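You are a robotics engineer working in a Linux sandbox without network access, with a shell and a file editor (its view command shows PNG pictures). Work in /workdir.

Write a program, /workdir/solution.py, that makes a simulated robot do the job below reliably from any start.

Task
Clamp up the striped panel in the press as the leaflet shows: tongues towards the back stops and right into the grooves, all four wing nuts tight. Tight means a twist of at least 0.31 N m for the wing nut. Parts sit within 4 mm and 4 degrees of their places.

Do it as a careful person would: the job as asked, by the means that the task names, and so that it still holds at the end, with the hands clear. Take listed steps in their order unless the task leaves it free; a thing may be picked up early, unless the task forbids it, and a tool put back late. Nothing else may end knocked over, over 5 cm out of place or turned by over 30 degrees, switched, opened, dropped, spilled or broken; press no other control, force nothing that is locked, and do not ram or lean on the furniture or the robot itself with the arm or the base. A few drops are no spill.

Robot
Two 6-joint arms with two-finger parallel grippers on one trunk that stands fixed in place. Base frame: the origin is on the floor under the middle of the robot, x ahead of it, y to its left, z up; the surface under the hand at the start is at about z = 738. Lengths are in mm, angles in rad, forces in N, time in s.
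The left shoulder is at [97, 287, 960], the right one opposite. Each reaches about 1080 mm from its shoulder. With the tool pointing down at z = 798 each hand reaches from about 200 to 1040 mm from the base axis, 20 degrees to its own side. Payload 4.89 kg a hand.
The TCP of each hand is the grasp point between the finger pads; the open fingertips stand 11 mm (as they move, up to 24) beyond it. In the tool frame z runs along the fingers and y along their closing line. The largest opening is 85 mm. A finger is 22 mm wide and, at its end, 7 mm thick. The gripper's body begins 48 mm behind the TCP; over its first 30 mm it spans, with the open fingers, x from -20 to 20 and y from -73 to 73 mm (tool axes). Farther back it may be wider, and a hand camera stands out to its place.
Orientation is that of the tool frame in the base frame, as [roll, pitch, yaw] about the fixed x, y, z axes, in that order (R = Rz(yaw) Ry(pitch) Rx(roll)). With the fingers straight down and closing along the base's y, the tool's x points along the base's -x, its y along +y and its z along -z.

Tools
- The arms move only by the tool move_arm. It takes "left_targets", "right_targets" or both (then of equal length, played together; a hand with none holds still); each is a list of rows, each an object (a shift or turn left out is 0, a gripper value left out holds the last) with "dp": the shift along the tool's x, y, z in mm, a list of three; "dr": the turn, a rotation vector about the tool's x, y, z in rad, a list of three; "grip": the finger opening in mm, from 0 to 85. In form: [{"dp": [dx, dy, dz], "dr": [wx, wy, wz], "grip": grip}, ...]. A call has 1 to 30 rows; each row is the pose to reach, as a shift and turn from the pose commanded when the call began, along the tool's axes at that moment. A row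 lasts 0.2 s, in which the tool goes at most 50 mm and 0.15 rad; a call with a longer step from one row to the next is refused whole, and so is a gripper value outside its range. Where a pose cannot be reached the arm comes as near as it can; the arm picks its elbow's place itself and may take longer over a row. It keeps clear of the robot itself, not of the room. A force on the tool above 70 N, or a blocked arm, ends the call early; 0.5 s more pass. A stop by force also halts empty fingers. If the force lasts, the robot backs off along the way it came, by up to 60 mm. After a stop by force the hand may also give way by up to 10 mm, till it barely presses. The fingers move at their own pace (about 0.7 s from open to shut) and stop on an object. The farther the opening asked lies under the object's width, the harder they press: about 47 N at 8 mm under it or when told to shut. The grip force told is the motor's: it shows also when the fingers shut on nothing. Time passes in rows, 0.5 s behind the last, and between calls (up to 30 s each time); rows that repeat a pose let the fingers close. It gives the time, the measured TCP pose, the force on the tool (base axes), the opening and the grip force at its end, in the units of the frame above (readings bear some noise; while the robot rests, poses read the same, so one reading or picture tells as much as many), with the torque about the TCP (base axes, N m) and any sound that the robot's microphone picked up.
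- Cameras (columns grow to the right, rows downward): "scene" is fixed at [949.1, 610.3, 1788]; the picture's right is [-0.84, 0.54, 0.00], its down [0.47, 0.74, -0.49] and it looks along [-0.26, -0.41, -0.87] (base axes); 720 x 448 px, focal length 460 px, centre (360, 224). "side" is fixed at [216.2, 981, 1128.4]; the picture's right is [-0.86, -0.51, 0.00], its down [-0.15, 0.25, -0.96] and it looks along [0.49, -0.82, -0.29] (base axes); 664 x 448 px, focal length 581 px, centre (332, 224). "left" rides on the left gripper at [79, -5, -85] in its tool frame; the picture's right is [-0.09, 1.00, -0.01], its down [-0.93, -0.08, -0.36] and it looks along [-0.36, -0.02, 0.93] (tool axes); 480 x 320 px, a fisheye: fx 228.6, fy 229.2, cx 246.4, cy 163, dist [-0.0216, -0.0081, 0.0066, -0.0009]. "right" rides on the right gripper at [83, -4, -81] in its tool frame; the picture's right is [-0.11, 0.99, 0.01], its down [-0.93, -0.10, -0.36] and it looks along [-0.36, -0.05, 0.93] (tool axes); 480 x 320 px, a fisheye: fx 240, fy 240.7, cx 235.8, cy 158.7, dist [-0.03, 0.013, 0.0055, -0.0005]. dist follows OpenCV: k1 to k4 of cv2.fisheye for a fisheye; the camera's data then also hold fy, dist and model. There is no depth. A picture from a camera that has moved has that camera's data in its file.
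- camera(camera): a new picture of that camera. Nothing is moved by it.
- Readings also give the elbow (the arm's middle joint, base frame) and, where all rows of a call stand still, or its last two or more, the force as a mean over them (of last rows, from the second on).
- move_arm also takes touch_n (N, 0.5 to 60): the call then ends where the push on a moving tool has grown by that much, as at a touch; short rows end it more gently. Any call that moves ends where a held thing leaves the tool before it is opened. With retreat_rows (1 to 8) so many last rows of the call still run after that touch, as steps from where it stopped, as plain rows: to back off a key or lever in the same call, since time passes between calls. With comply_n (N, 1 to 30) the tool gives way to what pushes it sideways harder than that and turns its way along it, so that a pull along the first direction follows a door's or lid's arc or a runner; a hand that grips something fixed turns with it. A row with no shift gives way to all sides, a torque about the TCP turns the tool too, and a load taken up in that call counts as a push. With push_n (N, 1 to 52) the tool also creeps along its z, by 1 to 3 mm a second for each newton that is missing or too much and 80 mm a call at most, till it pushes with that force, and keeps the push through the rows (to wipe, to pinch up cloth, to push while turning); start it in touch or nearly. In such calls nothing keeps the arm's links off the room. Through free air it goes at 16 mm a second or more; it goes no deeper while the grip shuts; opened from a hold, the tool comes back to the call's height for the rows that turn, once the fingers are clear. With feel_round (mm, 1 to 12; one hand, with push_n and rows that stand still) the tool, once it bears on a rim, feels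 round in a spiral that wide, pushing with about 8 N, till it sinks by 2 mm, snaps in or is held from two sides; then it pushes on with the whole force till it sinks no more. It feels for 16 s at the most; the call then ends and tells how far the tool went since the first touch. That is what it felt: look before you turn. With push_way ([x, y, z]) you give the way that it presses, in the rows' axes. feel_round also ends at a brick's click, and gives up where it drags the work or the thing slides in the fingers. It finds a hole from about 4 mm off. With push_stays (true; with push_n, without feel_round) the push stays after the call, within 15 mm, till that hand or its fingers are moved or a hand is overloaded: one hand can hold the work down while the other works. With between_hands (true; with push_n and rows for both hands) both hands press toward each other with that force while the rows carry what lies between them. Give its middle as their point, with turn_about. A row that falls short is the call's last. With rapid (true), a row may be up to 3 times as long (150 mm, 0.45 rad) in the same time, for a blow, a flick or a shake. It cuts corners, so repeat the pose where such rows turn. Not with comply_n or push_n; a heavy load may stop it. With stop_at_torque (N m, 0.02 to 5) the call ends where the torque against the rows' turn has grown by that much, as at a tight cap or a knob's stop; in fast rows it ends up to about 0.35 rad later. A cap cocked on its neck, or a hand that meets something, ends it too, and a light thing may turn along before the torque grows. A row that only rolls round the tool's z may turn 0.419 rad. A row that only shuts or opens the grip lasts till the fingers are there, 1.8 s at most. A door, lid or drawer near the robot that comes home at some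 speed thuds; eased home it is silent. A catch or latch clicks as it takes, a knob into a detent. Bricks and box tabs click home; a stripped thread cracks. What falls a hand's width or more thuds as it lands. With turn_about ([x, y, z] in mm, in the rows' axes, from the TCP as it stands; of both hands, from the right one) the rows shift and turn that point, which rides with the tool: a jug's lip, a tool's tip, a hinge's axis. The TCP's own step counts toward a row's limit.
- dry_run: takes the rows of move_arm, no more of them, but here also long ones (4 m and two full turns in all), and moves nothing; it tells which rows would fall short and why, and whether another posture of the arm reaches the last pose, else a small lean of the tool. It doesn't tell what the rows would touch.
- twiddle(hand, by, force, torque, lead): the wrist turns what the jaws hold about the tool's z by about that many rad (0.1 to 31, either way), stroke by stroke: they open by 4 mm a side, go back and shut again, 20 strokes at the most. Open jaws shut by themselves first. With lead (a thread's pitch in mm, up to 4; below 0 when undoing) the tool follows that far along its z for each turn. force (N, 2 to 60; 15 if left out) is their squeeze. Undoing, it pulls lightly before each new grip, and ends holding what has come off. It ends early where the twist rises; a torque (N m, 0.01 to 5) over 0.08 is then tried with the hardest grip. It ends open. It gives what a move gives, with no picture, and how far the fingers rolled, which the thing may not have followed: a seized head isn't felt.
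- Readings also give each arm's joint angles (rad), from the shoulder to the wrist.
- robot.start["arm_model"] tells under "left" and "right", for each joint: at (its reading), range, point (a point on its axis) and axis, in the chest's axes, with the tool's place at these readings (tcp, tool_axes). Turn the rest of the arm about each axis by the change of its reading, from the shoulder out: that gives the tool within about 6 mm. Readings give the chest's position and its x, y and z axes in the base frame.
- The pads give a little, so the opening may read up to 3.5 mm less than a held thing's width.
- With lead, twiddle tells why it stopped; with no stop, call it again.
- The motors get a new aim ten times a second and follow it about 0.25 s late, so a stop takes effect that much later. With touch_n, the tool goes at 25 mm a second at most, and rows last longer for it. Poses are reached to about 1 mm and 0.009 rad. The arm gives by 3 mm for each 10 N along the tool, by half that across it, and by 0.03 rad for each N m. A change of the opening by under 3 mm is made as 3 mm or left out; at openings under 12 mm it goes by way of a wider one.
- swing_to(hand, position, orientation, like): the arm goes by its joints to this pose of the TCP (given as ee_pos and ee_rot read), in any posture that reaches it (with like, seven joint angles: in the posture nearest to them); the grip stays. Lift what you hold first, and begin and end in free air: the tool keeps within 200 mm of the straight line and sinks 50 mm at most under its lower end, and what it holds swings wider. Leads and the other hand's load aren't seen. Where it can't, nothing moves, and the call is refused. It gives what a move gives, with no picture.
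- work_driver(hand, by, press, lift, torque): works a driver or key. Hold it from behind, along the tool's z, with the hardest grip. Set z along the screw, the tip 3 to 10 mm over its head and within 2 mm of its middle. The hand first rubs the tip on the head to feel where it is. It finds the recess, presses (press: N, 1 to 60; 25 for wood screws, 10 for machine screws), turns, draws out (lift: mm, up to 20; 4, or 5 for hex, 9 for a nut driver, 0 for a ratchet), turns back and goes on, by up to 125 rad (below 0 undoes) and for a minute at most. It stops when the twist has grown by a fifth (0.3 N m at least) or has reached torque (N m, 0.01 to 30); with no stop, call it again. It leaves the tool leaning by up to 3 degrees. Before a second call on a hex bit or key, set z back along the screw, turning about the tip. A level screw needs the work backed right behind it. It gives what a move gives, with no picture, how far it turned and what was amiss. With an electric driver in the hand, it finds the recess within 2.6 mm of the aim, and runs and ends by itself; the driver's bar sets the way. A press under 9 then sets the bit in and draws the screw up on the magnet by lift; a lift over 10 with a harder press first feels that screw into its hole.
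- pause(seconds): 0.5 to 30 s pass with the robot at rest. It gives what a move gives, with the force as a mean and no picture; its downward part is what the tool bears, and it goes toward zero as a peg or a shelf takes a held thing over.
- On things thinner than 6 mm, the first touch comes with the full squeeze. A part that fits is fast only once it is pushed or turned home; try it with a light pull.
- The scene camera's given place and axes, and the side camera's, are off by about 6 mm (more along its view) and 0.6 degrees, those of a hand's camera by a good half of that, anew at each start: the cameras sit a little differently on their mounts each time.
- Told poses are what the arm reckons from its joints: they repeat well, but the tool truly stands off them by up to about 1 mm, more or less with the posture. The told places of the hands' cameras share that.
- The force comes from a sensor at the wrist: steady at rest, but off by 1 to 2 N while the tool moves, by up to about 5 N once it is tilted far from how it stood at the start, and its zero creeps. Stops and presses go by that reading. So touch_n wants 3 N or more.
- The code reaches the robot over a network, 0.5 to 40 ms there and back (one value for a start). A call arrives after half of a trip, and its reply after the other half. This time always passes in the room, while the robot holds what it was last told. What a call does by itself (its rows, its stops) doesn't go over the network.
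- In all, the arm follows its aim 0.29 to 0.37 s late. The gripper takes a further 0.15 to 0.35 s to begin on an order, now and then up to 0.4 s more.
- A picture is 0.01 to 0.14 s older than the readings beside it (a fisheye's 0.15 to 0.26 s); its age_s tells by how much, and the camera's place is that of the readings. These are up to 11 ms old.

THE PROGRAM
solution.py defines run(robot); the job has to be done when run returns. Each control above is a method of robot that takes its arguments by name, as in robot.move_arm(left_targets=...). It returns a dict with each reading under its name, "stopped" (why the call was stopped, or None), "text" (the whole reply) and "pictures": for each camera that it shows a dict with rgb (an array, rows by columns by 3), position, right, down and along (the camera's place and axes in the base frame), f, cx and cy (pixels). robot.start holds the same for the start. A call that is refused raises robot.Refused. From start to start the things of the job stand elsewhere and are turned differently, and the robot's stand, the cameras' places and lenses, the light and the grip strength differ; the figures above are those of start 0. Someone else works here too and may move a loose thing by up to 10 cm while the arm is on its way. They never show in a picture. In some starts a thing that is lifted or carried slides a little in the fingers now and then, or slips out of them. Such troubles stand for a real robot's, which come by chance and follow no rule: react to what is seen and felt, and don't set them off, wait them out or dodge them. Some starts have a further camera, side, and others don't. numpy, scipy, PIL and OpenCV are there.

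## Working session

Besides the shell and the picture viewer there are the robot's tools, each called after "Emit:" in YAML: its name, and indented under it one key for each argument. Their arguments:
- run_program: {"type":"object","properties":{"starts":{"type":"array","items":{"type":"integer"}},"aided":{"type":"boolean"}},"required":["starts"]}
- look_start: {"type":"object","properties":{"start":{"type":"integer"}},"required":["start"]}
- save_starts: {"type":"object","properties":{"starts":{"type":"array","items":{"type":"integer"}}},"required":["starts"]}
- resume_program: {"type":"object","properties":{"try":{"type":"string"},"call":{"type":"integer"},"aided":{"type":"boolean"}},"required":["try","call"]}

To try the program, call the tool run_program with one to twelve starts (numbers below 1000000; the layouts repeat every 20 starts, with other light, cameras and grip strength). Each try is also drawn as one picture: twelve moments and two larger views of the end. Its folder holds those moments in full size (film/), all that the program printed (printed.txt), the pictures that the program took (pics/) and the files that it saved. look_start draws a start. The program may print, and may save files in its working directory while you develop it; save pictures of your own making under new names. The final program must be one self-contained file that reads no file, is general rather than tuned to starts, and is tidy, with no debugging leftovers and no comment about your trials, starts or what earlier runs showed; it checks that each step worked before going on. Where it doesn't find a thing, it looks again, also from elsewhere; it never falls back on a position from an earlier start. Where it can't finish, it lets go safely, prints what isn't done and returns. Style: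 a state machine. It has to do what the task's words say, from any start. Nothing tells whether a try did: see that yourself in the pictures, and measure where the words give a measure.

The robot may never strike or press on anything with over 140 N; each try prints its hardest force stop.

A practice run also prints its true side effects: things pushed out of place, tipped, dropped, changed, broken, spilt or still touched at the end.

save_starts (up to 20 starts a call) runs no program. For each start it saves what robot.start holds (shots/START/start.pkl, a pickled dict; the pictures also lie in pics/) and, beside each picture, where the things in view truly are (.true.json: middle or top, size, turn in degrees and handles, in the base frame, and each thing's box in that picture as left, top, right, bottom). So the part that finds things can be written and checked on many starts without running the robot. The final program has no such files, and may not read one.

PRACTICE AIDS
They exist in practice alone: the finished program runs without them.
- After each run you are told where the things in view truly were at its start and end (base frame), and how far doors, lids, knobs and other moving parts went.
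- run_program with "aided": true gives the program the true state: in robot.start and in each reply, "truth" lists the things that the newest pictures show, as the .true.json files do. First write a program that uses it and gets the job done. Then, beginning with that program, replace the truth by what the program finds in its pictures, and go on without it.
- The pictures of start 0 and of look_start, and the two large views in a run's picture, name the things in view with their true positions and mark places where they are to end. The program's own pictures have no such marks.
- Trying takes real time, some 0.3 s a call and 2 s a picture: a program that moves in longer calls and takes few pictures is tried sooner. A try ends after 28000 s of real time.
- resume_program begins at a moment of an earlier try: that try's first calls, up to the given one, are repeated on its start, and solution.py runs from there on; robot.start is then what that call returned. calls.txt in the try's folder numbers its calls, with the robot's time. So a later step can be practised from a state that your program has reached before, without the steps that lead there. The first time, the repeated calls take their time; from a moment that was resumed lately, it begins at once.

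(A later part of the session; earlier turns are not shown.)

```bash
cd /workdir && cat src/50_job.py
```

```text
# ---------------------------------------------------------------- the workbench: seeing, carrying, taking and laying down

class Bench:
    """Both hands, and what is known about the things on the table."""

    SURVEY_POSTS = (((780, 250, 352, 0.25), (800, 480, 352, 0.25), (540, 480, 352, 0.0), (500, 200, 352, -0.1)),
                    ((700, 60, 340, 0.0), (850, 380, 300, 0.1), (680, 590, 280, 0.0), (460, 380, 280, -0.2),
                     (480, 60, 280, -0.2)))

    def __init__(self, robot):
        self.hands = self.left, self.right = Hand(robot, "left"), Hand(robot, "right")
        self.press = self.leaflet = None
        self.loose = []
        self.staves, self.bars = [], []  # the bodies that lie in the press
        self.screws = [Screw(x, y) for y in (RAIL_Y, -RAIL_Y) for x in (STUD_X, -STUD_X)]
        self.phantoms = []  # places where a close look showed nothing

    @property
    def table(self):
        return self.press.place[2] if self.press else ROUGH_TABLE_HEIGHT

    def fixtures(self):
        """The bodies that must not be touched in passing."""
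        nuts = [screw.nut(self.press) for screw in self.screws if screw.caught_at]
        return [body for body in (self.press, self.leaflet) if body] + self.staves + self.bars + nuts

    def neighbours(self, part):
        return [other.body for other in self.loose if other is not part]

    def park(self, hand):
        place = np.array([480.0, hand.side * 480.0, self.table + 352])
        if np.linalg.norm(hand.aim - place) > 30:
            hand.move(place, pointing_down(0.0), via=self.route(hand, (place, pointing_down(0.0)), hand.gap))

    def route(self, hand, end, gap):
        """The stations of the lowest way to a pose that passes well above everything."""
        start, outside = (hand.aim, hand.aim_axes), hand.outside(gap)
        bodies = self.fixtures() + self.neighbours(hand.part)
        for height in np.arange(max(start[0][2], end[0][2]), self.table + 450, 20):
            via = [hand.within_reach(np.r_[place[:2], height], axes) for place, axes in (start, end)]
            swept = np.concatenate([place + outside @ axes.T for place, axes in [via[0], *hand.path(*via, 25.0, 0.17)]])
            if swept[:, 2].min() > self.table + 48 and clearance(swept, bodies) > 14:
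                return [pose for pose, near in zip(via, (start, end)) if np.linalg.norm(pose[0] - near[0]) > 1]
        raise Stuck(f"there is no free way for the {hand.name} hand")

    def travel(self, hand, place, axes, grip=None, rest=3):
        self.park(self.left if hand is self.right else self.right)
        end = hand.within_reach(np.array(place, float), axes)
        hand.move(*end, via=self.route(hand, end, max(hand.gap, grip or 0)), grip=grip, rest=rest)

    def look_from(self, hand, place, yaw, lean=0.0):
        self.travel(hand, place, pointing_down(yaw, lean), grip=WIDE_OPEN)
        return hand.look()

    def look_at(self, hand, place, axes, height):
        """A picture from at least this height over a place, and higher where something stands in the way."""
        place = np.r_[place[:2], self.table + height]
        while place[2] < self.table + 350 and clearance(place + hand.outside(WIDE_OPEN) @ axes.T, self.fixtures()) < 15:
            place[2] += 10
        self.travel(hand, place, axes, grip=WIDE_OPEN)
        return hand.look()

    def hands_for(self, place):
        """Both hands, the one that gets to a place more easily first."""
        return sorted(self.hands, key=lambda hand: -hand.spare_reach(place, pointing_down(0.0)))

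    def calibrate(self, hand):
        """Fits the press, and with it the true place of the hand's camera, to pictures from all round."""
        for x, y in ((690, 30), (760, -60), (620, 110)):
            views = [self.look_from(hand, [x, hand.side * y, self.table + 372], 0.0)]
            press = self.press or find_press(views[0], self.table)
            if not press:
                continue
            for *offset, yaw, lean in ((-20, 0, 195, 1.5, 0.0), (-90, -70, 145, 0.8, 0.3), (-130, 0, 135, 0.0, 0.6),
                                       (-90, 70, 145, -0.8, 0.3), (-20, 0, 195, -1.5, 0.0), (0, 0, 165, 0.0, -0.25)):
                views.append(self.look_from(hand, press.place + offset, yaw, lean))
            press, support = fit(press, views, [20, 20, 20, 0, 0, 0.1, 0.05], (12, 8, 5, 3, 2, 2), mount=hand.mount)
            if support > 0.7:
                self.press = hand.press = press
                return
            hand.mount[:] = 0.0
        raise Stuck("the press was not found")

    def survey_views(self, posts):
        views = []
        for hand in self.hands:
            own = [self.look_from(hand, [x, hand.side * y, self.table + height], 0.0, lean) for x, y, height, lean in posts]
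            if not hand.table_tone.any():
                plan = Plan(own, ((400, 900), sorted((hand.side * 150, hand.side * 600))), self.table, 8.0)
                hand.table_tone[:] = np.median(plan.tones[plan.seen], axis=0)
            views += own
        self.leaflet = find_leaflet(views, self.press) or self.leaflet
        for view, body in itertools.product(views, self.fixtures()):
            if body is not self.press:
                view.hide(body.corners)
        return views

    def survey(self, wanted):
        """Finds the loose parts, so many of each kind; where some are missing, it looks from further places."""
        views = []
        for posts, least in zip(self.SURVEY_POSTS, (0.3, 0.1)):
            views += self.survey_views(posts)
            found, missing = [], list(wanted)
            for find, needed in ((find_sticks, least + 0.2), (find_nuts, least)):
                sightings = [(clearness * self.credit(body), kind, body)
                             for clearness, kind, body in find(views, WORK_AREA, self.table, self.press.scale)]
                for clearness, kind, body in sorted(sightings, key=lambda entry: -entry[0]):
                    taken = self.fixtures() + [part.body for part in found]
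                    if kind in missing and clearness > needed and clearance(body.middle, taken) > 7:
                        missing.remove(kind)
                        found.append(self.known_part(kind, body))
            if not missing:
                break
        self.loose = found

    def credit(self, body):
        """A sighting counts for less far out from the press, and where a close look has shown nothing."""
        letdowns = sum(np.linalg.norm(body.middle - place) < 12 for place in self.phantoms)
        return ramp(np.linalg.norm(body.place - self.press.place), 760, 600) * 0.7 ** letdowns

    def known_part(self, kind, body):
        """The part from before if it still lies there, so that it need not be inspected again."""
        for part in self.loose:
            if (part.kind == kind and np.linalg.norm(part.body.place - body.place) < 7
                    and abs(wrap(part.body.yaw - body.yaw, PI)) + abs(part.body.tilt - body.tilt) < 0.1):
                return part
        return Part(kind, body)

    def relocate(self, hand, part, views, leeway):
        """Fits a part to close pictures; it must lie within the leeway of where it was seen before."""
        before, floor = part.body, hand.press.place[2] + part.level
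        if part.tipped:
            body, share = NutMatch(views, before.middle).fit(before)
            there = share > 0.2
        elif part.kind == "nut":
            area = [(middle - 30, middle + 30) for middle in before.place[:2]]
            guesses = [body.turned(yaw=PI * (np.cos(body.yaw - before.yaw) < 0))
                       for clearness, body in find_standing_nuts(views, area, floor, before.scale) if clearness > 0.45]
            guesses = guesses or [before.shifted(z=floor - before.place[2])]
            body, support = best_fit(guesses, views, [2, 2, 0, 0, 0, 0.1, 0], (3, 2, 2), [self.press])
            there = support > 0.5 and NutMatch(views, body.middle).share(body) > 0.15
        else:
            guesses = [before.shifted(y=shift, z=floor - before.place[2]) for shift in (0.0, -2.5, 2.5)]
            body, support = best_fit(guesses, views, [5, 3, 0, 0, 0, 0.03, 0], (3, 2, 2), [self.press])
            there = support > 0.5
        if not there or np.linalg.norm(body.place - before.place) > leeway:
            self.miss(part)
        part.body = body

    def miss(self, part):
        self.phantoms.append(part.body.middle)
        self.loose.remove(part)
        raise Mishap(f"the {part.kind} is not where it was seen")

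    def inspect_nut(self, part):
        """Looks at a nut from three sides, to tell how it lies."""
        place = part.body.middle
        hand = self.hands_for(place)[0]
        views = []
        for yaw, back, height in ((1.6, 0, 115), (0.0, 60, 130), (-1.6, 0, 115)):
            axes = pointing_down(hand.heading(place) + yaw)
            views.append(self.look_at(hand, place - back * axes[:, 0], axes, part.level + height))
        body, share = identify_nut(views, np.r_[place[:2], hand.press.place[2] + part.level], part.body.scale)
        if share < 0.25:
            self.miss(part)
        part.body, part.inspected = body, True

    def inspect_stave(self, part):
        """Looks at a stave from above and from both sides, to tell its edges apart."""
        hand = self.hands_for(part.body.place)[0]
        part.body = part.body.turned(yaw=PI * (np.cos(part.body.yaw - hand.heading(part.body.place)) < 0))
        place, yaw = part.body.place, part.body.yaw
        heading = hand.heading(place)
        views = {}
        for side in (1, 0, -1):
            facing = heading + np.clip(wrap(yaw - heading) - side * PI / 2, -2.5, 2.5)
            views[side] = self.look_at(hand, place - (not side) * 20 * part.body.axes[:, 0],
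                                       pointing_down(facing, 0.6 * abs(side)), 112)
        self.relocate(hand, part, list(views.values()), 12)
        others = self.fixtures() + self.neighbours(part)
        tongue = {side: tongue_sign(views[0], part.body, side, others) for side in (1, -1)}
        groove = {side: groove_sign(views[side], part.body, side, others) for side in (1, -1)}
        tongued = abs(tongue[1] - tongue[-1]) > 0.25
        back = max(tongue, key=tongue.get) if tongued else min(groove, key=groove.get)
        part.body = part.body.turned(yaw=PI * (back < 0))
        part.body.shape = TONGUED_STAVE if tongued else PLAIN_STAVE
        part.groove = groove[-back]
        if part.kind == "walnut":
            part.inspected = tongued
        else:
            part.inspected = np.isfinite(part.groove) if tongued else part.groove - groove[back] > 0.06

    def roominess(self, part, grasp):
        """How much room the open hand has at a grasp, up to a comfortable 4 mm; a loose neighbour may be grazed."""
        place, axes = grasp.pose(part.body)
        points = place + gripper_surface(round(grasp.opening)) @ axes.T
        return min(4.0, clearance(points, self.fixtures()), 2.5 + clearance(points, self.neighbours(part)) / 2)

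    def best_grasp(self, part, choices):
        """Of the pairs of hand and grasp within reach, the roomiest and handiest, with its room."""
        rated = [(hand, grasp, self.roominess(part, grasp))
                 for hand, grasp in choices if hand.reaches(*grasp.pose(part.body), lift=60)]
        return max(rated, key=lambda entry: 2 * entry[2] - entry[1].awkwardness, default=(None, None, -np.inf))

    def pick(self, hand, part, grasp):
        """Takes a part, looking at it anew at each stage of the way down."""
        place, axes = grasp.pose(part.body)
        self.relocate(hand, part, [self.look_at(hand, place, axes, part.level + 115)], 12)
        place, axes = grasp.pose(part.body)
        hand.move(grip=grasp.opening)
        hand.move(place + UP * 30, axes, via=[hand.within_reach(np.r_[place[:2], hand.aim[2]], axes)], step=25, rest=3)
        self.relocate(hand, part, [hand.look()], 4)
        if hand.feel(grasp.pose(part.body)[0] - hand.aim, 8, step=4):
            raise Mishap(f"the fingers met something beside the {part.kind}")
        hand.move(rest=1)
        self.relocate(hand, part, [hand.look()], 4)
        hand.move(grip=0, rest=1)
        if abs(hand.gap - grasp.width) > 3:
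            hand.release(grasp.opening)
            self.loose.remove(part)
            raise Mishap(f"the {part.kind} has another width than it seemed to have")
        self.loose.remove(part)
        hand.part = part
        hand.hold(part.body)
        nominal = Body(part.body.shape, -grasp.offset @ grasp.axes, grasp.axes.T, part.body.scale)
        hand.load.place[1], hand.load.axes = nominal.place[1], nominal.axes
        self.lift(hand)

    def lift(self, hand):
        """Lifts the load, after drawing it out from under the panel's overhang if it lies there."""
        column = hand.held_body().surface()[:, None] + np.outer((15, 30, 45, 60), UP)
        draws = np.outer(np.arange(0, 200, 4), -self.press.axes[:, 1])
        draw = next(draw for draw in draws if clearance(column + draw, self.staves) > 5)
        if draw.any():
            hand.move(hand.aim + draw + UP * 2, step=4, rest=1)
        hand.rise(60, step=20)

    def sight_load(self, hand, view):
        """Sees how the part sits in the fingers, where it may have slid."""
        held = hand.held_body()
        between_pads = abs(hand.load.axes[1]).round()
        spread = np.r_[6 - 5.3 * between_pads, 0.01 + 0.1 * between_pads, 0]
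        body, support = fit(held, [view], np.minimum(spread, [1, 1, 0.1, 1, 1, 1, 0]), (4, 3, 2))
        slid = [held.shifted(*hand.load.axes.T @ [x, 0, z]) for z in (0, 6) for x in (0, -4, 4, -8, 8, -12, 12)]
        guesses = [held] + [guess for guess in slid[1:] if view.project(guess.corners)[:, 1].min() > 8]
        other, other_support = best_fit(guesses, [view], spread, (8, 5, 3, 2))
        if max(support, other_support) < 0.55:
            raise Mishap(f"the {hand.part.kind} sits askew in the fingers")
        hand.hold(other if other_support > support + 0.08 else body)

    def bring(self, hand, target, height):
        """Carries the load to a height over its target in the press, and lines it up there by sight."""
        place, axes = tool_pose(hand.load, target)
        self.travel(hand, place + UP * (height + 12), axes)
        view = hand.look()
        self.sight_load(hand, view)
        press, _ = fit(hand.press, [view], [1, 1, 0.5, 0, 0, 0.003, 0], (4, 2, 2), [hand.held_body(), *self.staves, *self.bars])
        above = Body(target.shape, press.world(hand.press.local(target.place)) + UP * height,
                     press.axes @ hand.press.axes.T @ target.axes, target.scale)
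        hand.move(*tool_pose(hand.load, above), step=10, rest=1)
        for _ in range(3):
            error = (above.place - hand.held_body().place) * [1, 1, 0]
            if np.linalg.norm(error) < 0.35:
                break
            hand.move(hand.aim + 0.8 * error, rest=1)
< truncated lines 268-401 >
...ts) < count:
            raise Mishap(f"a {kind} is missing")
        return sorted(parts, key=lambda part: np.linalg.norm(part.body.place - self.press.world([-200, 0, 0])))

    def sort_staves(self):
        """Tells the edges of the next stave apart, at a free place if its neighbours hide them."""
        part = min((part for part in self.loose if part.kind != "nut" and not part.inspected), key=lambda part: part.body.place[1])
        self.inspect_stave(part)
        if not part.inspected:
            self.shift(part)
            self.inspect_stave(part)
        if not part.inspected:
            raise Mishap(f"the edges of a {part.kind} stave cannot be told apart")
        return self.choose_step

    def sort_nuts(self):
        """Sees how the next nut lies, and stands it up if it is tipped."""
        part = min((part for part in self.loose if part.tipped or not part.inspected), key=lambda part: part.body.place[1])
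        for _ in range(5):
            self.inspect_nut(part)
            if not part.tipped:
                return self.choose_step
            self.shift(part)
        raise Mishap("a nut keeps falling over")

    def staves_for(self, row):
        """The panel runs from the pine with no tongue at the stops to the pine with no groove in front."""
        if self.STAVE_KINDS[row] == "walnut":
            return self.stock("walnut")
        pines = self.stock("pine", self.STAVE_KINDS[row:].count("pine"))
        if sum(not part.tongued for part in pines) != (row == 0):
            for part in pines:
                part.inspected = False
            raise Mishap("the pine staves' edges do not add up")
        return [min(pines, key=lambda part: (part.tongued, -part.groove))]

    def stave_seat(self, press, row):
        place = press.world([STOP_X - STAVE_WIDTH * (row + 0.5), FENCE_Y - HALF_LENGTH, self.BED])
        return Body(TONGUED_STAVE if row else PLAIN_STAVE, place, press.axes @ turn_z(-PI / 2), press.scale)

    def lay_stave(self):
        """Sets the next stave on the rails, short of its seat, and slides it up to the fence if that reaches so far."""
        row = len(self.staves)
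        short = 26 if row else 50
        taken = self.fetch(self.staves_for(row), self.hands, stick_grasps,
                           lambda press: [self.stave_seat(press, row).shifted(8, -short)])
        if not taken:
            return self.choose_step
        hand, target = taken
        self.bring(hand, target, 17)
        if abs(self.lower(hand, target)) > 5:
            raise Mishap("the stave does not lie on the rails")
        if self.press.local(target.place)[0] > FENCE_END:
            hand.rise(1.0)
            hand.feel(hand.press.axes[:, 1] * 15, 4, step=1.5)
        self.staves.append(hand.held_body())
        self.misfits.append((0.0, short))
        hand.release(hand.gap + 8)
        hand.rise(34)
        return self.push_home

    def push(self, hand, face, way, distance, forces):
        """Pushes a stave along a way with the back of a finger, until the foot of its face has come so far, to a point."""
        axes = min((pointing_down(np.arctan2(way[1], way[0]) + side * PI / 2) for side in (1, -1)),
                   key=lambda axes: abs(hand.wrist_turn(face, axes)) + np.linalg.norm(rotvec(axes.T @ hand.axes)) / 2)
        home = face - way * FINGER_THICKNESS + UP * (fingertip(0.0) + 1)
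        start = home - way * (distance + 6)
        self.travel(hand, start + UP * 40, axes, grip=0, rest=2)
        if hand.feel(start - hand.aim, 6, step=5):
            raise Mishap("the fingers met something beside the stave")
        if distance > 8:
            hand.feel(home - way * 8 - hand.aim, 15, step=5)
        for force in forces:
            hand.feel(home + way * (force / 3 + 3) - hand.aim, force, step=1.2)
            if (home - hand.place) @ way < 1.5:
                break
        hand.move(hand.place - way * 8, axes)

    def hand_at_press(self):
        return min(self.hands, key=lambda hand: np.linalg.norm(hand.place - self.press.place))

    def check_panel(self):
        """Sees from above how the staves lie on the rails, and whether the bars are on their studs."""
        hand = self.hand_at_press()
        views = [self.look_at(hand, hand.press.world([6, -25, 0]), pointing_down(hand.press.yaw + PI / 2), 185)]
        spread = [5, 5, 0, 0, 0, 0.03, 0]
        for bar in self.bars:
            seen, support = fit(bar, views, spread, (4, 2, 2), [hand.press])
            if support < 0.5 or np.linalg.norm(seen.place - bar.place) > 4:
                self.bars.remove(bar)
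                raise Mishap("a bar is off its studs")
        others = [hand.press, *self.bars]
        for row in range(len(self.staves)):
            seat = self.stave_seat(hand.press, row)
            guesses = [Body(PLAIN_STAVE, seat.world([along, -across, 0]), seat.axes, seat.scale)
                       for across in (0, 5, 10, 15, 20, 25) for along in (0, 4, 8, 12, 17)]
            stave, support = best_fit(guesses, views, spread, (4, 2, 2), others)
            if support < 0.5:
                raise Mishap("a stave cannot be made out on the rails")
            along, across, _ = seat.local(stave.place)
            self.staves[row], self.misfits[row] = stave, (along, abs(across) + HALF_LENGTH * abs(wrap(stave.yaw - seat.yaw)))

    def push_home(self):
        """Pushes the staves into one another and against the stops, and endwise against the fence where need be."""
        forward, leftward, _ = self.press.axes.T
        for _ in range(3):
            for row, (along, across) in enumerate(self.misfits):
                if along > 2 and across < 6:
                    end = self.stave_seat(self.right.press, row).world([HALF_LENGTH, 0, 0])
                    self.push(self.right, end, leftward, along, (12, 30))
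            hand = self.hand_at_press()
            edge = self.stave_seat(hand.press, len(self.staves) - 1).world([0, -STAVE_WIDTH / 2, 0])
            self.push(hand, edge, forward, self.misfits[-1][1] + 2, (22, 48))
            self.check_panel()
            if self.staves_home == len(self.staves):
                return self.choose_step
        raise Mishap("the staves do not go home")

    def lay_bar(self):
        """Threads a bar on a pair of studs and lowers it on to the panel."""
        bars = self.stock("bar")
        if self.bars:
            side = -np.sign(self.press.local(self.bars[0].place)[1])
        else:
            side = np.sign(self.press.local(bars[0].body.place)[1])
        taken = self.fetch(bars, self.hands, stick_grasps, lambda press: [
            Body(BAR, press.world([0, side * RAIL_Y, self.BED + STAVE_HEIGHT]), turn_z(press.yaw + yaw), press.scale)
            for yaw in (0, PI)])
        if not taken:
            return self.choose_step
        hand, seat = taken
        studs = (STUD_TOP - self.BED - STAVE_HEIGHT) * seat.scale
        for x, y, yaw in ((0, 0, 0), (0, 0, 0), (0, 0.8, 0), (0, -0.8, 0), (0, 0, 0.008), (0, 0, -0.008), (1, 0, 0), (-1, 0, 0)):
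            target = seat.shifted(x, y).turned(yaw=yaw)
            self.bring(hand, target, studs + 4)
            if self.lower(hand, target) < 4:
                self.bars.append(seat)
                hand.release(hand.gap + 14)
                hand.rise(50)
                self.check_panel()
                return self.choose_step
        raise Mishap("the bar does not go over the studs")

    def stance(self, hand, screw):
        """The direction in which a hand faces a stud, and the least lean with which it reaches it."""
        place = screw.top(hand.press) + UP * 55
        yaw = hand.heading(place)
        leans = [lean for lean in np.arange(0, 0.41, 0.02) if hand.spare_reach(place, pointing_down(yaw, lean)) > 16]
        return yaw, min(leans, default=np.inf)

    def start_nut(self):
        """Sets a nut on a bare stud, gives it a first turn and tries it with a light pull."""
        screw = next(screw for screw in self.screws if not screw.caught_at)
        nuts = self.stock("nut")
        nearer = self.hands_for(nuts[0].body.place)[0]
        hand = min(self.hands, key=lambda hand: self.stance(hand, screw)[1] + 0.05 * (hand is not nearer))
        yaw, lean = self.stance(hand, screw)
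        if not np.isfinite(lean):
            raise Stuck(f"no hand reaches the {screw.name} stud")
        taken = self.fetch(nuts, [hand], lambda _, part: nut_grasps(part, lean), lambda press: [
            Body(NUT, screw.top(press), turn_z(yaw + quarter * PI / 2), press.scale) for quarter in range(4)])
        if not taken:
            return self.choose_step
        seat = taken[1]
        for _ in range(3):
            self.bring(hand, seat, 6)
            if self.lower(hand, seat, 3) < -7:
                continue
            hand.feel_round(4)
            nut = hand.held_body()
            nut.axes = turn_z(-0.5) @ nut.axes
            hand.move(*tool_pose(hand.load, nut), roll=0.08, rest=1)
            if hand.feel(UP * 7, 4, step=1.2):
                screw.caught_at, screw.yaw = seat.place[2] - 1.7, nut.yaw
                hand.release(hand.gap + 14)
                return self.run_down
        raise Mishap("the nut does not take the thread")

    def engage(self, hand, screw):
        """Stands the fingers either side of a nut's wings, with the wrist wound back; gives how far they can turn it."""
        nut, (heading, lean) = screw.nut(hand.press), self.stance(hand, screw)
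        wound = 1.2 + wrap(screw.yaw - heading - 1.2, PI)
        axes = pointing_down(heading, lean) @ turn_z(-wound)
        place = nut.world([0, 0, WING_TIP_HEIGHT]) - axes[:, 2] * (fingertip(self.SPANNER_GAP) - 7 * nut.scale)
        opening = WING_SPAN * nut.scale + 14
        if np.linalg.norm(hand.aim - place) < 12:
            hand.release(opening)
            hand.roll(hand.wrist_turn(hand.aim, hand.aim_axes) - hand.wrist_turn(place, axes), 0.4)
            hand.move(place, axes)
        else:
            self.disengage()
            self.travel(hand, place + UP * 34, axes, grip=opening, rest=1)
            if hand.feel(place - hand.aim, 8, step=5):
                raise Mishap(f"the fingers met something at the {screw.name} nut")
        hand.move(grip=self.SPANNER_GAP, rest=1)
        if hand.gap > self.SPANNER_GAP + 6:
            screw.yaw += PI / 2
            hand.release(opening)
            raise Mishap(f"the wings of the {screw.name} nut stand across the fingers")
        return wound + hand.WRIST_RANGE - self.BACKLASH

    def disengage(self):
        for hand in self.hands:
            if any(screw.caught_at and np.linalg.norm(hand.place - screw.top(self.press)) < 45 for screw in self.screws):
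                hand.release(WING_SPAN * self.press.scale + 14)
                hand.rise(40)

    def stroke(self, hand, screw, angle, pace, twist=0.0):
        """Turns a nut on by an angle at most: briskly until it resists, then in measured steps up to the twist.

        Notes the twist with which the nut resisted, and gives how far it turned.
        """
        def turned():
            return hand.wrist_turn(hand.place, start) - hand.wrist_turn(hand.place, hand.axes) - self.BACKLASH

        angle = min(angle, self.engage(hand, screw))
        start, zero = hand.aim_axes, hand.torque[2]
        hand.roll(self.BACKLASH - 0.3, 0.3)
        resisted = hand.roll(angle + 0.3, pace, stop_at_torque=self.SNUG + pace / 3)
        felt, step = 0.0, 0.04
        while resisted and felt < twist and turned() < angle:
            hand.roll(step, 0.13, rest=2)
            before, felt = felt, hand.torque[2] - zero
            step = 0.12 if before > self.SNUG and 0 <= felt - before + 0.03 < 2.5 * step else 0.04
        screw.twist = max(felt, self.SNUG) if resisted else 0.0
        screw.turned += max(turned(), 0.0)
        screw.yaw -= max(turned(), 0.0)
        return turned()

    def run_down(self):
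        """Runs the newest nut down to just above the bar; one nut alone would tip the bar."""
        screw = next(screw for screw in self.screws if screw.caught_at and screw.turned < self.FREE_RUN - 1 and not screw.twist)
        hand = min(self.hands, key=lambda hand: (np.linalg.norm(hand.place - screw.top(self.press)) > 60,
                                                 self.stance(hand, screw)[1]))
        while screw.turned < self.FREE_RUN - 0.1 and not screw.twist:
            self.stroke(hand, screw, self.FREE_RUN - screw.turned, 0.35)
        self.disengage()
        if all(screw.caught_at for screw in self.screws):
            self.check_panel()
        return self.choose_step

    def tighten(self):
        """Draws the two nuts of a bar down by turns, so that the bar stays level, until neither yields any more."""
        side = next(screw.y for screw in self.screws if not screw.tight)
        hand = self.left if side > 0 else self.right
        pair = [screw for screw in reversed(self.screws) if screw.y == side]
        while slack := [screw for screw in pair if not screw.twist]:
            screw = min(slack, key=lambda screw: screw.turned)
            if screw.turned > 2 * self.FREE_RUN:
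                raise Stuck(f"the {screw.name} nut turns without getting tight")
            self.stroke(hand, screw, PI, 0.1)
        for twist in (self.TIGHT / 2, *[self.TIGHT] * 5):
            yielded = [self.stroke(hand, screw, PI, 0.04, twist) for screw in pair]
            if max(yielded) < 0.12 and min(screw.twist for screw in pair) >= self.TIGHT:
                break
        else:
            raise Mishap("the nuts of a bar keep yielding")
        for screw in pair:
            screw.tight = True
        self.disengage()
        self.check_panel()
        return self.choose_step

    def free_hands(self):
        """Lifts both hands clear, letting go of whatever is fast, and lays any load aside."""
        self.disengage()
        for hand in self.hands:
            if hand.place[2] < self.table + 140:
                if hand.feel(UP * 12, 12, step=3):
                    hand.release(hand.gap + 14)
                hand.rise(self.table + 155 - hand.place[2], step=5, touch_n=25)
            if hand.part:
                self.put_aside(hand)

    def recover(self):
        self.free_hands()
        return self.find_bearings

    def withdraw(self):
        try:
            self.free_hands()
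            for hand in self.hands:
                self.park(hand)
        except (Mishap, Stuck, self.robot.Refused) as trouble:
            print(f"Trouble in withdrawing: {trouble}.")
        counts = (("staves are home", self.staves_home, len(self.STAVE_KINDS)), ("bars are laid", len(self.bars), 2),
                  ("nuts are tight", sum(screw.tight for screw in self.screws), len(self.screws)))
        undone = [f"only {done} of {total} {what}" for what, done, total in counts if done < total]
        print(f"Not done: {', '.join(undone)}." if undone else "The panel is clamped up.")


def run(robot):
    Job(robot).run()
```

```bash
cd /workdir && sed -n 266,403p src/50_job.py
```

```text
                break
            hand.move(hand.aim + 0.8 * error, rest=1)

    def lower(self, hand, target, force=5):
        """Lowers the load until it bears; gives by how much it then stands above its target."""
        hand.feel(-UP * (hand.held_body().place[2] - target.place[2] + 8), force)
        return hand.held_body().place[2] - target.place[2]

    def free_spot(self, hand):
        """A place on the table in front of the press where the load can be laid with room all round."""
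        spots, bodies = [], self.fixtures() + self.neighbours(None)
        for y, x, yaw in itertools.product((0, 70, -70, 140, -140, 210, -210, 280), (-225, -285), (PI / 2, -PI / 2)):
            spot = Body(hand.load.shape, hand.press.place + hand.press.axes @ [x, y, 0], turn_z(hand.press.yaw + yaw), hand.load.scale)
            if hand.part.tipped:
                spot.axes = pointing_down(spot.yaw, righting_lean(hand.load.axes)) @ hand.load.axes
                spot.place[2] += spot.place[2] - spot.world(NUT_CORNERS)[:, 2].min()
            place, axes = tool_pose(hand.load, spot)
            if hand.reaches(place, axes, lift=60):
                spots.append((min(clearance(place + hand.outside(hand.gap) @ axes.T, bodies), 60), spot))
        if not spots:
            raise Stuck(f"there is no place to lay the {hand.part.kind} down")
        return max(spots, key=lambda entry: entry[0])[1]

    def put_aside(self, hand):
        """Lays the load at a free place; a tipped nut is swung as far upright as the hand can lean."""
        part, spot = hand.part, self.free_spot(hand)
        place, axes = tool_pose(hand.load, spot)
        self.travel(hand, place + UP * 30, axes, rest=1)
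        self.lower(hand, spot)
        part.body, part.level, part.inspected = spot, 0.0, part.inspected and not part.tipped
        self.loose.append(part)
        hand.release(hand.gap + 20)
        hand.rise(60)

    def shift(self, part):
        """Brings a part that is tipped or hard to get at to a free place, where both hands reach it."""
        def grasps(hand):
            if part.kind != "nut":
                return stick_grasps(hand, part)
            return tipped_nut_grasps(part) if part.tipped else nut_grasps(part, 0.0)

        hand, grasp, room = self.best_grasp(part, [(hand, grasp) for hand in self.hands_for(part.body.place) for grasp in grasps(hand)])
        if room < -1:
            raise Stuck(f"a {part.kind} lies where no hand can take it")
        self.pick(hand, part, grasp)
        self.put_aside(hand)

    def fetch(self, parts, hands, grasps, targets):
        """Takes one of the parts so that it can go to one of its targets; gives the hand and the target.

        Where none can be taken so, one is shifted to a free place instead, and None is given.
        """
        def target_for(hand, grasp):
            target = min(targets(hand.press), key=lambda body: abs(hand.wrist_turn(*grasp.pose(body))))
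            return target if hand.reaches(*grasp.pose(target), lift=30) else None

        for part in parts:
            ranked = [hand for hand in self.hands_for(part.body.place) if hand in hands]
            hand, grasp, room = self.best_grasp(part, [(hand, grasp) for hand in ranked for grasp in grasps(hand, part)
                                                       if grasp.fit_for_work and target_for(hand, grasp)])
            if room > 2:
                self.pick(hand, part, grasp)
                return hand, target_for(hand, grasp)
        self.shift(parts[0])
        return None


# ---------------------------------------------------------------- the job, as a state machine

class Job(Bench):
    """Each state is a method that does one step, checks it and gives the next state."""

    STAVE_KINDS = ("pine", "walnut", "pine", "walnut", "pine")
    BED = 36.0  # the height at which the staves bear on the rails
    SPANNER_GAP, BACKLASH = 24.0, 0.68  # the fingers turn a nut like a fork, standing either side of its wings
    FREE_RUN = 7 * PI  # so far a nut turns without reaching the bar
    SNUG, TIGHT = 0.12, 0.52  # N m
    PATIENCE = 14

    def __init__(self, robot):
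        super().__init__(robot)
        self.robot = robot
        self.misfits = []  # how far each stave on the rails is from the fence, and from its seat
        self.mishaps = 0

    @property
    def staves_home(self):
        limit = 3.0 if self.bars else 2.0
        return sum(-3.0 < along < limit and across < limit for along, across in self.misfits)

    def run(self):
        state = self.find_bearings
        while state:
            try:
                state = state()
            except (Mishap, self.robot.Refused) as trouble:
                print(f"Trouble: {trouble}.")
                self.mishaps += 1
                state = self.recover if self.mishaps <= self.PATIENCE else self.withdraw
            except Stuck as trouble:
                print(f"Cannot go on: {trouble}.")
                state = self.withdraw

    def find_bearings(self):
        for hand in (self.right, self.left):
            if not hand.press:
                self.calibrate(hand)
        if self.staves:
            self.check_panel()
        self.survey([*self.STAVE_KINDS[len(self.staves):], *["bar"] * (2 - len(self.bars)),
                     *["nut" for screw in self.screws if not screw.caught_at]])
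        return self.choose_step

    def choose_step(self):
        if self.staves_home < len(self.staves) and not any(screw.twist for screw in self.screws):
            return self.push_home
        if any(not part.inspected for part in self.loose if part.kind != "nut"):
            return self.sort_staves
        if len(self.staves) < len(self.STAVE_KINDS):
            return self.lay_stave
        if len(self.bars) < 2:
            return self.lay_bar
        if any(screw.caught_at and screw.turned < self.FREE_RUN - 1 and not screw.twist for screw in self.screws):
            return self.run_down
        if any(part.tipped or not part.inspected for part in self.loose):
            return self.sort_nuts
        if not all(screw.caught_at for screw in self.screws):
            return self.start_nut
        if not all(screw.tight for screw in self.screws):
            return self.tighten
        return self.withdraw

    def stock(self, kind, count=1):
        """The loose parts of a kind, the nearest to the front of the press first."""
        parts = [part for part in self.loose if part.kind == kind]
        if len(parts) < count:
            raise Mishap(f"a {kind} is missing")
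        return sorted(parts, key=lambda part: np.linalg.norm(part.body.place - self.press.world([-200, 0, 0])))
```

```bash
cd /workdir && cat src/00_head.py src/30_hand.py src/40_grasps.py
```

```text
"""Clamps up the striped panel: five staves, two bars and four wing nuts go into the press.

Lengths are in mm and angles in rad. All seeing is done with the hands' cameras, which are first calibrated on the press.
"""
import functools
import itertools

import cv2
import numpy as np
from scipy import ndimage, optimize
from scipy.spatial.transform import Rotation

PI = np.pi
UP = np.array([0.0, 0.0, 1.0])
MOUNT_SPREAD = np.array([4.0, 4.0, 5.0, 0.01, 0.01, 0.01])
WORK_AREA = ((250.0, 1200.0), (-760.0, 800.0))
ROUGH_TABLE_HEIGHT = 738.0


class Mishap(Exception):
    """A step went wrong; it may succeed after a new look at the table."""


class Stuck(Exception):
    """The job cannot be finished."""


# ---------------------------------------------------------------- hands

FINGER_HALF_WIDTH, FINGER_THICKNESS, WIDE_OPEN = 11.0, 12.5, 85.0


def pointing_down(yaw, lean=0.0):
    """Tool axes with the camera behind the direction yaw; lean tips the fingers towards that direction."""
    return turn_z(yaw) @ turn([0.0, -lean, 0.0]) @ np.diag([-1.0, 1.0, -1.0])


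def fingertip(gap):
    """How far the fingertips stand beyond the TCP at this opening."""
    return np.sqrt(57.5 ** 2 - (gap / 2 - 5.7) ** 2) - 33.3


def finger_hulls(gap, margin):
    """Corners of convex bodies that hold the fingers and their links, in tool axes."""
    tip, inner = fingertip(gap) + margin, gap / 2 - margin
    pad = [(inner, tip), (gap / 2 + 8 + margin, tip), (gap / 2 + 15 + margin, tip - 40), (inner, tip - 40)]
    links = [(inner, tip - 40), (gap / 2 + 32 + margin, tip - 44), (80, -95), (0, -95), (0, -72)]
    return [np.array([(x, side * y, z) for x in (-half - margin, half + margin) for y, z in section])
            for side in (-1, 1) for half, section in ((FINGER_HALF_WIDTH, pad), (20, links))]


@functools.lru_cache
def gripper_surface(gap):
    """Points on the outside of the fingers, the camera and the wrist, in tool axes."""
    tip, inner = fingertip(gap), gap / 2
    finger = [(FINGER_HALF_WIDTH, inner, tip), (FINGER_HALF_WIDTH, inner + 7, tip),
              (FINGER_HALF_WIDTH, inner + FINGER_THICKNESS, tip - 19), (14, inner + 14, tip - 35),
              (14, inner + 30, tip - 45), (14, inner + 32.5, tip - 51), (20, 73, -75)]
    fingers = dotted(finger, 3.0)[:, None] * grid(np.linspace(-1, 1, 5), [-1, 1], [1]).reshape(-1, 3)
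    around = np.array([turn_z(angle)[0] for angle in np.arange(0, 2 * PI, 0.35)])
    wrist = np.concatenate([around * radius - UP * back for back, radius in ((80, 40), (130, 45), (200, 55), (280, 55))])
    camera = [80, -4, -85] + 30 * unit(grid(*[np.linspace(-1, 1, 4)] * 3).reshape(-1, 3))
    return np.concatenate([fingers.reshape(-1, 3), wrist, camera])


class Hand:
    """One arm with its gripper and camera. Poses are in the base frame."""

    BASE, SIDE_OFFSET, WRIST_OFFSET, TOOL_LENGTH, ARM_LENGTH, WRIST_RANGE = (60.0, 420.0), 134.0, 100.0, 242.0, 817.0, 2.85

    def __init__(self, robot, name):
        self.robot, self.name = robot, name
        self.side = 1 if name == "left" else -1
        self.base = np.array(robot.start["chest position"]) + [self.BASE[0], self.side * self.BASE[1], 0.0]
        self.mount, self.table_tone = np.zeros(6), np.zeros(3)
        self.sight = 0.0  # how far from the fingers the camera sees along a stave that they hold
        self.press = None  # the press, where this arm reckons it to be
        self.part = self.load = None  # the part in the fingers, and its body in tool axes
        self.note(robot.start)
        self.aim, self.aim_axes = self.place, self.axes

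    def note(self, reply):
        self.place = np.array(reply[f"{self.name}_ee_pos"], float)
        self.axes = Rotation.from_euler("xyz", reply[f"{self.name}_ee_rot"]).as_matrix()
        self.force = np.array(reply[f"{self.name}_force"], float)
        self.torque = np.array(reply[f"{self.name}_ft_torque"], float)
        self.gap = float(reply[f"{self.name}_finger_gap"])

    def heading(self, place, axes=None):
        """The direction in which the arm stretches for this pose; the wrist's range is centred on it."""
        wrist = np.asarray(place) - self.base - (0 if axes is None else self.TOOL_LENGTH * axes[:, 2])
        return np.arctan2(wrist[1], wrist[0]) + self.side * np.arcsin(min(self.SIDE_OFFSET / np.hypot(*wrist[:2]), 1.0))

    def wrist(self, place, axes):
        """How far the end of the forearm lies ahead of the shoulder and above it, for this pose."""
        ahead, across = turn_z(self.heading(place, axes)).T[:2]
        wrist = place - self.base - self.TOOL_LENGTH * axes[:, 2] - self.WRIST_OFFSET * unit(np.cross(axes[:, 2], across))
        return wrist @ ahead, wrist[2]

    def spare_reach(self, place, axes):
        """By how much the arm could stretch beyond this pose."""
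        return self.ARM_LENGTH - np.hypot(*self.wrist(place, axes))

    def wrist_turn(self, place, axes):
        """How far the wrist is wound back, against the sense of tightening, from the middle of its range."""
        return self.yaw_and_lean(place, axes)[0] - self.heading(place, axes)

    def reaches(self, place, axes, lift=0.0):
        """Whether the arm gets to this pose with its forearm well up, and from there straight up by lift."""
        return (min(self.spare_reach(place + UP * rise, axes) for rise in (0.0, lift)) > 8
                and abs(self.wrist_turn(place, axes)) < self.WRIST_RANGE
                and self.base[2] + self.wrist(place, axes)[1] > place[2] + 85)

    def within_reach(self, place, axes):
        """The pose, drawn in towards the shoulder as far as the arm's length demands."""
        inwards = -turn_z(self.heading(place, axes))[:, 0]
        return place + inwards * 1.2 * max(8 - self.spare_reach(place, axes), 0.0), axes

    def yaw_and_lean(self, place, axes):
        sine = np.cross(-UP, axes[:, 2])
        lean = unit(sine) * np.arctan2(np.linalg.norm(sine), -axes[2, 2])
        upright = turn(-lean) @ axes
        heading = self.heading(place, axes)
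        return heading + wrap(np.arctan2(-upright[1, 0], -upright[0, 0]) - heading), lean

    def path(self, start, end, step=46.0, roll=0.128):
        """Poses, a row apart, along the straight way between two poses; the wrist keeps within its range."""
        (yaw0, lean0), (yaw1, lean1) = self.yaw_and_lean(*start), self.yaw_and_lean(*end)
        angle = np.hypot(yaw1 - yaw0, np.linalg.norm(lean1 - lean0))
        count = max(1, int(np.ceil(max(np.linalg.norm(end[0] - start[0]) / step, angle / roll))))
        return [(start[0] + (end[0] - start[0]) * share,
                 turn(lean0 + (lean1 - lean0) * share) @ pointing_down(yaw0 + (yaw1 - yaw0) * share))
                for share in np.arange(1, count + 1) / count]

    def play(self, poses, grip=None, **options):
        """Runs the poses as rows; gives why the arm stopped early, or None."""
        for first in range(0, len(poses), 30):
            chunk = poses[first:first + 30]
            rows = [{"dp": ((place - self.aim) @ self.aim_axes).tolist(), "dr": rotvec(self.aim_axes.T @ axes).tolist()}
                    for place, axes in chunk]
            if grip is not None:
                rows[0]["grip"] = float(grip)
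            reply = self.robot.move_arm(**{f"{self.name}_targets": rows}, **options)
            self.note(reply)
            short = np.linalg.norm(self.place - chunk[-1][0]) + 100 * np.linalg.norm(rotvec(self.axes.T @ chunk[-1][1]))
            stopped = reply["stopped"] or ("out of reach" if short > (5 if "out of reach" in reply["text"] else 60) else None)
            if stopped:
                self.aim, self.aim_axes = self.place, self.axes
                if "row's line" in stopped:
                    self.aim_axes = min(chunk, key=lambda pose: np.linalg.norm(pose[0] - self.place))[1]
                return stopped
            self.aim, self.aim_axes = chunk[-1]
        return None

    def attempt(self, place=None, axes=None, via=(), step=46.0, roll=0.128, rest=0, **options):
        """Goes through the poses in via to a pose and stands there for so many rows; gives why it stopped, or None."""
        end = (self.aim if place is None else np.array(place, float), self.aim_axes if axes is None else axes)
        stations = [(self.aim, self.aim_axes), *via, end]
        poses = [pose for start, stop in zip(stations, stations[1:]) for pose in self.path(start, stop, step, roll)]
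        stopped = self.play(poses + [end] * rest, **options)
        if self.part and (self.gap < 10 or "left the tool" in (stopped or "")):
            kind, self.part, self.load = self.part.kind, None, None
            raise Mishap(f"the {kind} slipped out of the fingers")
        return stopped

    def move(self, *pose, **options):
        if stopped := self.attempt(*pose, **options):
            raise Mishap(f"the {self.name} arm was stopped: {stopped}")

    def feel(self, way, force, step=2.0):
        """Goes along a way until something pushes back with this force; tells whether it did."""
        return self.attempt(self.aim + way, step=step, touch_n=force) is not None

    def roll(self, angle, pace, rest=0, **options):
        """Turns about the tool's own z, by the pace in each row; tells whether a torque stopped it."""
        count = int(abs(angle) / pace) + 1
        shares = np.minimum(np.arange(1, count + rest + 1) / count, 1.0)
        stopped = self.play([(self.aim, self.aim_axes @ turn_z(angle * share)) for share in shares], **options) or ""
        if stopped and "torque grew" not in stopped and "left the tool" not in stopped:
            raise Mishap(f"the {self.name} arm was stopped: {stopped}")
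        return "torque grew" in stopped

    def feel_round(self, radius):
        """Presses down lightly and searches in a spiral until the load sinks into place."""
        self.note(self.robot.move_arm(**{f"{self.name}_targets": [{}, {}]}, push_n=6, feel_round=radius,
                                      push_way=(-UP @ self.aim_axes).tolist()))
        self.aim, self.aim_axes = self.place, self.axes

    def rise(self, height, **options):
        self.move(*self.within_reach(self.aim + UP * height, self.aim_axes), **options)

    def release(self, opening):
        self.part = self.load = None
        self.move(grip=min(opening, WIDE_OPEN))

    def hold(self, body):
        """Notes where the body in the fingers is now."""
        self.load = Body(body.shape, (body.place - self.place) @ self.axes, self.axes.T @ body.axes, body.scale)

    def held_body(self):
        return Body(self.load.shape, self.place + self.axes @ self.load.place, self.axes @ self.load.axes, self.load.scale)

    def outside(self, gap):
        """Points on the hand and its load, in tool axes."""
        return np.concatenate([gripper_surface(round(gap))] + ([self.load.surface()] if self.load else []))

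    def look(self):
        """A picture with the fingers masked out; the arm should have come to rest."""
        reply = self.robot.camera(camera=self.name)
        view = View(reply["pictures"][self.name], self.mount, self.table_tone)
        line = grid(np.arange(130), [0], [6]).reshape(-1, 3)
        self.sight = line[view.sees(view.project(self.place + line @ self.axes.T)), 0].max()
        for corners in finger_hulls(self.gap, 1.5 if self.mount.any() else 6.0):
            view.hide(self.place + corners @ self.axes.T)
        return view


def tool_pose(load, body):
    """The pose of the tool that brings a load, given in tool axes, to where the body is."""
    axes = body.axes @ load.axes.T
    return body.place - axes @ load.place, axes


# ---------------------------------------------------------------- parts and how to take them

class Part:
    """A loose part. Once a stave is inspected, its body's y points to the edge that has to face the back stops."""

    def __init__(self, kind, body, level=0.0):
        self.kind, self.body = kind, body
        self.level = level  # how far above the table the face is on which it lies
        self.inspected = kind == "bar"
        self.groove = None  # how clearly a stave's other edge shows a groove

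    @property
    def tongued(self):
        return self.body.shape is TONGUED_STAVE

    @property
    def tipped(self):
        return self.body.tilt > 0.5


class Grasp:
    """A way to hold a part: the fingers close over a width round a point and reach down to a height above its foot."""

    def __init__(self, point, yaw, lean, width, play, tip_height, fit_for_work):
        self.axes = pointing_down(yaw, lean)
        depth = (point[2] - tip_height - FINGER_HALF_WIDTH * abs(np.sin(lean))) / np.cos(lean)
        self.offset = point + self.axes[:, 2] * (depth - fingertip(width))
        self.width, self.opening = width, width + 2 * play
        self.fit_for_work = fit_for_work
        self.awkwardness = 4 * abs(lean) + abs(point[0]) / 100 + tip_height / 5 - play / 2

    def pose(self, body):
        return body.place + body.axes @ self.offset, body.axes @ self.axes


def stick_grasps(hand, part):
    """For work a stave or bar is held so that one end lies in the camera's sight; any other hold serves to shift it."""
    scale = part.body.scale
    tongue = TONGUE if part.tongued else 0.0
    width, tip_heights = (BAR_WIDTH, (4.0, 8.0, 11.0)) if part.kind == "bar" else (STAVE_WIDTH + tongue, (3.0, 5.0))
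    holds = [(np.clip(hand.sight - 12, 78 * scale, 98), 0.0)] + [(from_end, lean) for from_end in range(16, 245, 19) for lean in (0.0, 0.3)]
    for (from_end, lean), yaw, play, tip_height in itertools.product(holds, (0.0, PI), (5.0, 2.5), tip_heights):
        point = np.array([(from_end - HALF_LENGTH * scale) * np.cos(yaw), tongue / 2 * scale, 12.0])
        yield Grasp(point, yaw, lean, width * scale, play, tip_height, (from_end, lean) == holds[0])


def nut_grasps(part, work_lean):
    """A nut is held by its hub or its wing tips; for work, with the lean that the arm needs at the stud."""
    scale = part.body.scale
    for lean, yaw, play in itertools.product([work_lean, *np.arange(-0.6, 0.61, 0.1)], (0.0, PI), (6.0, 3.5)):
        corner = turn_z(yaw)[:, 0] * np.clip(25 * lean, -6, 6)
        yield Grasp(corner + UP * 8, yaw, lean, 2 * HUB_RADIUS * scale, play, 2.0, lean is work_lean)
        yield Grasp(UP * 17 * scale, yaw + PI / 2, lean, WING_SPAN * scale, play, 6.0, lean is work_lean)


def righting_lean(load_axes):
    """The lean of the tool that brings a load, with these axes in the tool's, nearest to upright."""
    return max((-1.05, 0.45), key=lambda lean: (pointing_down(0.0, lean) @ load_axes)[2, 2])


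def tipped_nut_grasps(part):
    """A tipped nut is held by its wing tips, at best with a lean from which the hand can swing it upright."""
    nut = part.body
    foot = np.r_[nut.world([0, 0, WING_TIP_HEIGHT])[:2], nut.world(NUT_CORNERS)[:, 2].min()]
    ground = Body(NUT, foot, turn_z(nut.yaw), nut.scale)
    for lean, yaw, play in itertools.product(np.arange(-0.45, 0.46, 0.15), (PI / 2, -PI / 2), (7.0, 4.0)):
        grasp = Grasp(turn_z(yaw)[:, 0] * 16 * lean + UP * 4, yaw, lean, WING_SPAN * nut.scale, play, 0.3, False)
        place, axes = grasp.pose(ground)
        grasp.offset, grasp.axes = (place - nut.place) @ nut.axes, nut.axes.T @ axes
        grasp.awkwardness = -4 * (pointing_down(0.0, righting_lean(grasp.axes.T)) @ grasp.axes.T)[2, 2] - play / 4
        yield grasp


class Screw:
    """A stud of the press, and the state of the nut on it."""

    PITCH = 1.25

    def __init__(self, x, y):
        self.x, self.y = x, y
        self.yaw = None  # the direction of the nut's wings
        self.caught_at = None  # the height of the nut's foot when it took the thread
        self.turned = 0.0
        self.twist = 0.0
        self.tight = False

    @property
    def name(self):
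        return f"{'back' if self.x > 0 else 'front'} {'left' if self.y > 0 else 'right'}"

    def top(self, press):
        return press.world([self.x, self.y, STUD_TOP])

    def nut(self, press):
        height = self.caught_at - self.turned * self.PITCH / (2 * PI)
        return Body(NUT, [*self.top(press)[:2], height], turn_z(self.yaw), press.scale)
```

Emit:
resume_program:
  try: "020_start92"
  call: 315
  aided: true

```text
start 92: the program ran to its end; ended at 2530 s after 1739 calls; force stops 0; side effects: pp nut1 was turned back after it was tightened; picture: runs/024_start92/film.png
truly, at the start (base frame, mm): grooved pine stave middle [565.0, 374.0, 758.0], turned -166.0 degrees; walnut stave middle [606.0, 525.0, 758.0], turned -5.0 degrees; middle pine stave middle [693.0, 297.0, 758.0], turned 5.0 degrees; walnut stave middle [550.0, -130.0, 758.0], turned 174.0 degrees; tongued pine stave middle [696.0, -58.0, 758.0], turned -172.0 degrees; red clamp bar middle [673.0, 458.0, 759.0], turned 179.0 degrees; red clamp bar middle [555.0, 631.0, 759.0], turned -173.0 degrees; wing nut middle [508.0, -231.0, 760.0], turned -41.0 degrees; wing nut middle [584.0, -218.0, 760.0], turned 21.0 degrees; wing nut middle [562.0, -310.0, 760.0], turned -109.0 degrees; wing nut middle [626.0, -292.0, 760.0], turned 9.0 degrees
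truly, at the end (base frame, mm): grooved pine stave middle [723.0, 103.0, 795.0], turned -89.0 degrees; walnut stave middle [627.0, 101.0, 795.0], turned -89.0 degrees; middle pine stave middle [660.0, 101.0, 795.0], turned -89.0 degrees; walnut stave middle [693.0, 102.0, 795.0], turned -89.0 degrees; tongued pine stave middle [594.0, 101.0, 795.0], turned -89.0 degrees; red clamp bar middle [651.0, 184.0, 817.0], turned -179.0 degrees; red clamp bar middle [655.0, 20.0, 817.0], turned -179.0 degrees; wing nut middle [534.0, 182.0, 841.0], turned 73.0 degrees; wing nut middle [538.0, 17.0, 841.0], turned -154.0 degrees; wing nut middle [767.0, 187.0, 842.0], turned 52.0 degrees; wing nut middle [770.0, 22.0, 842.0], turned -96.0 degrees
[2054] Not done: only 0 of 5 staves are home, only 0 of 4 nuts are tight.
```

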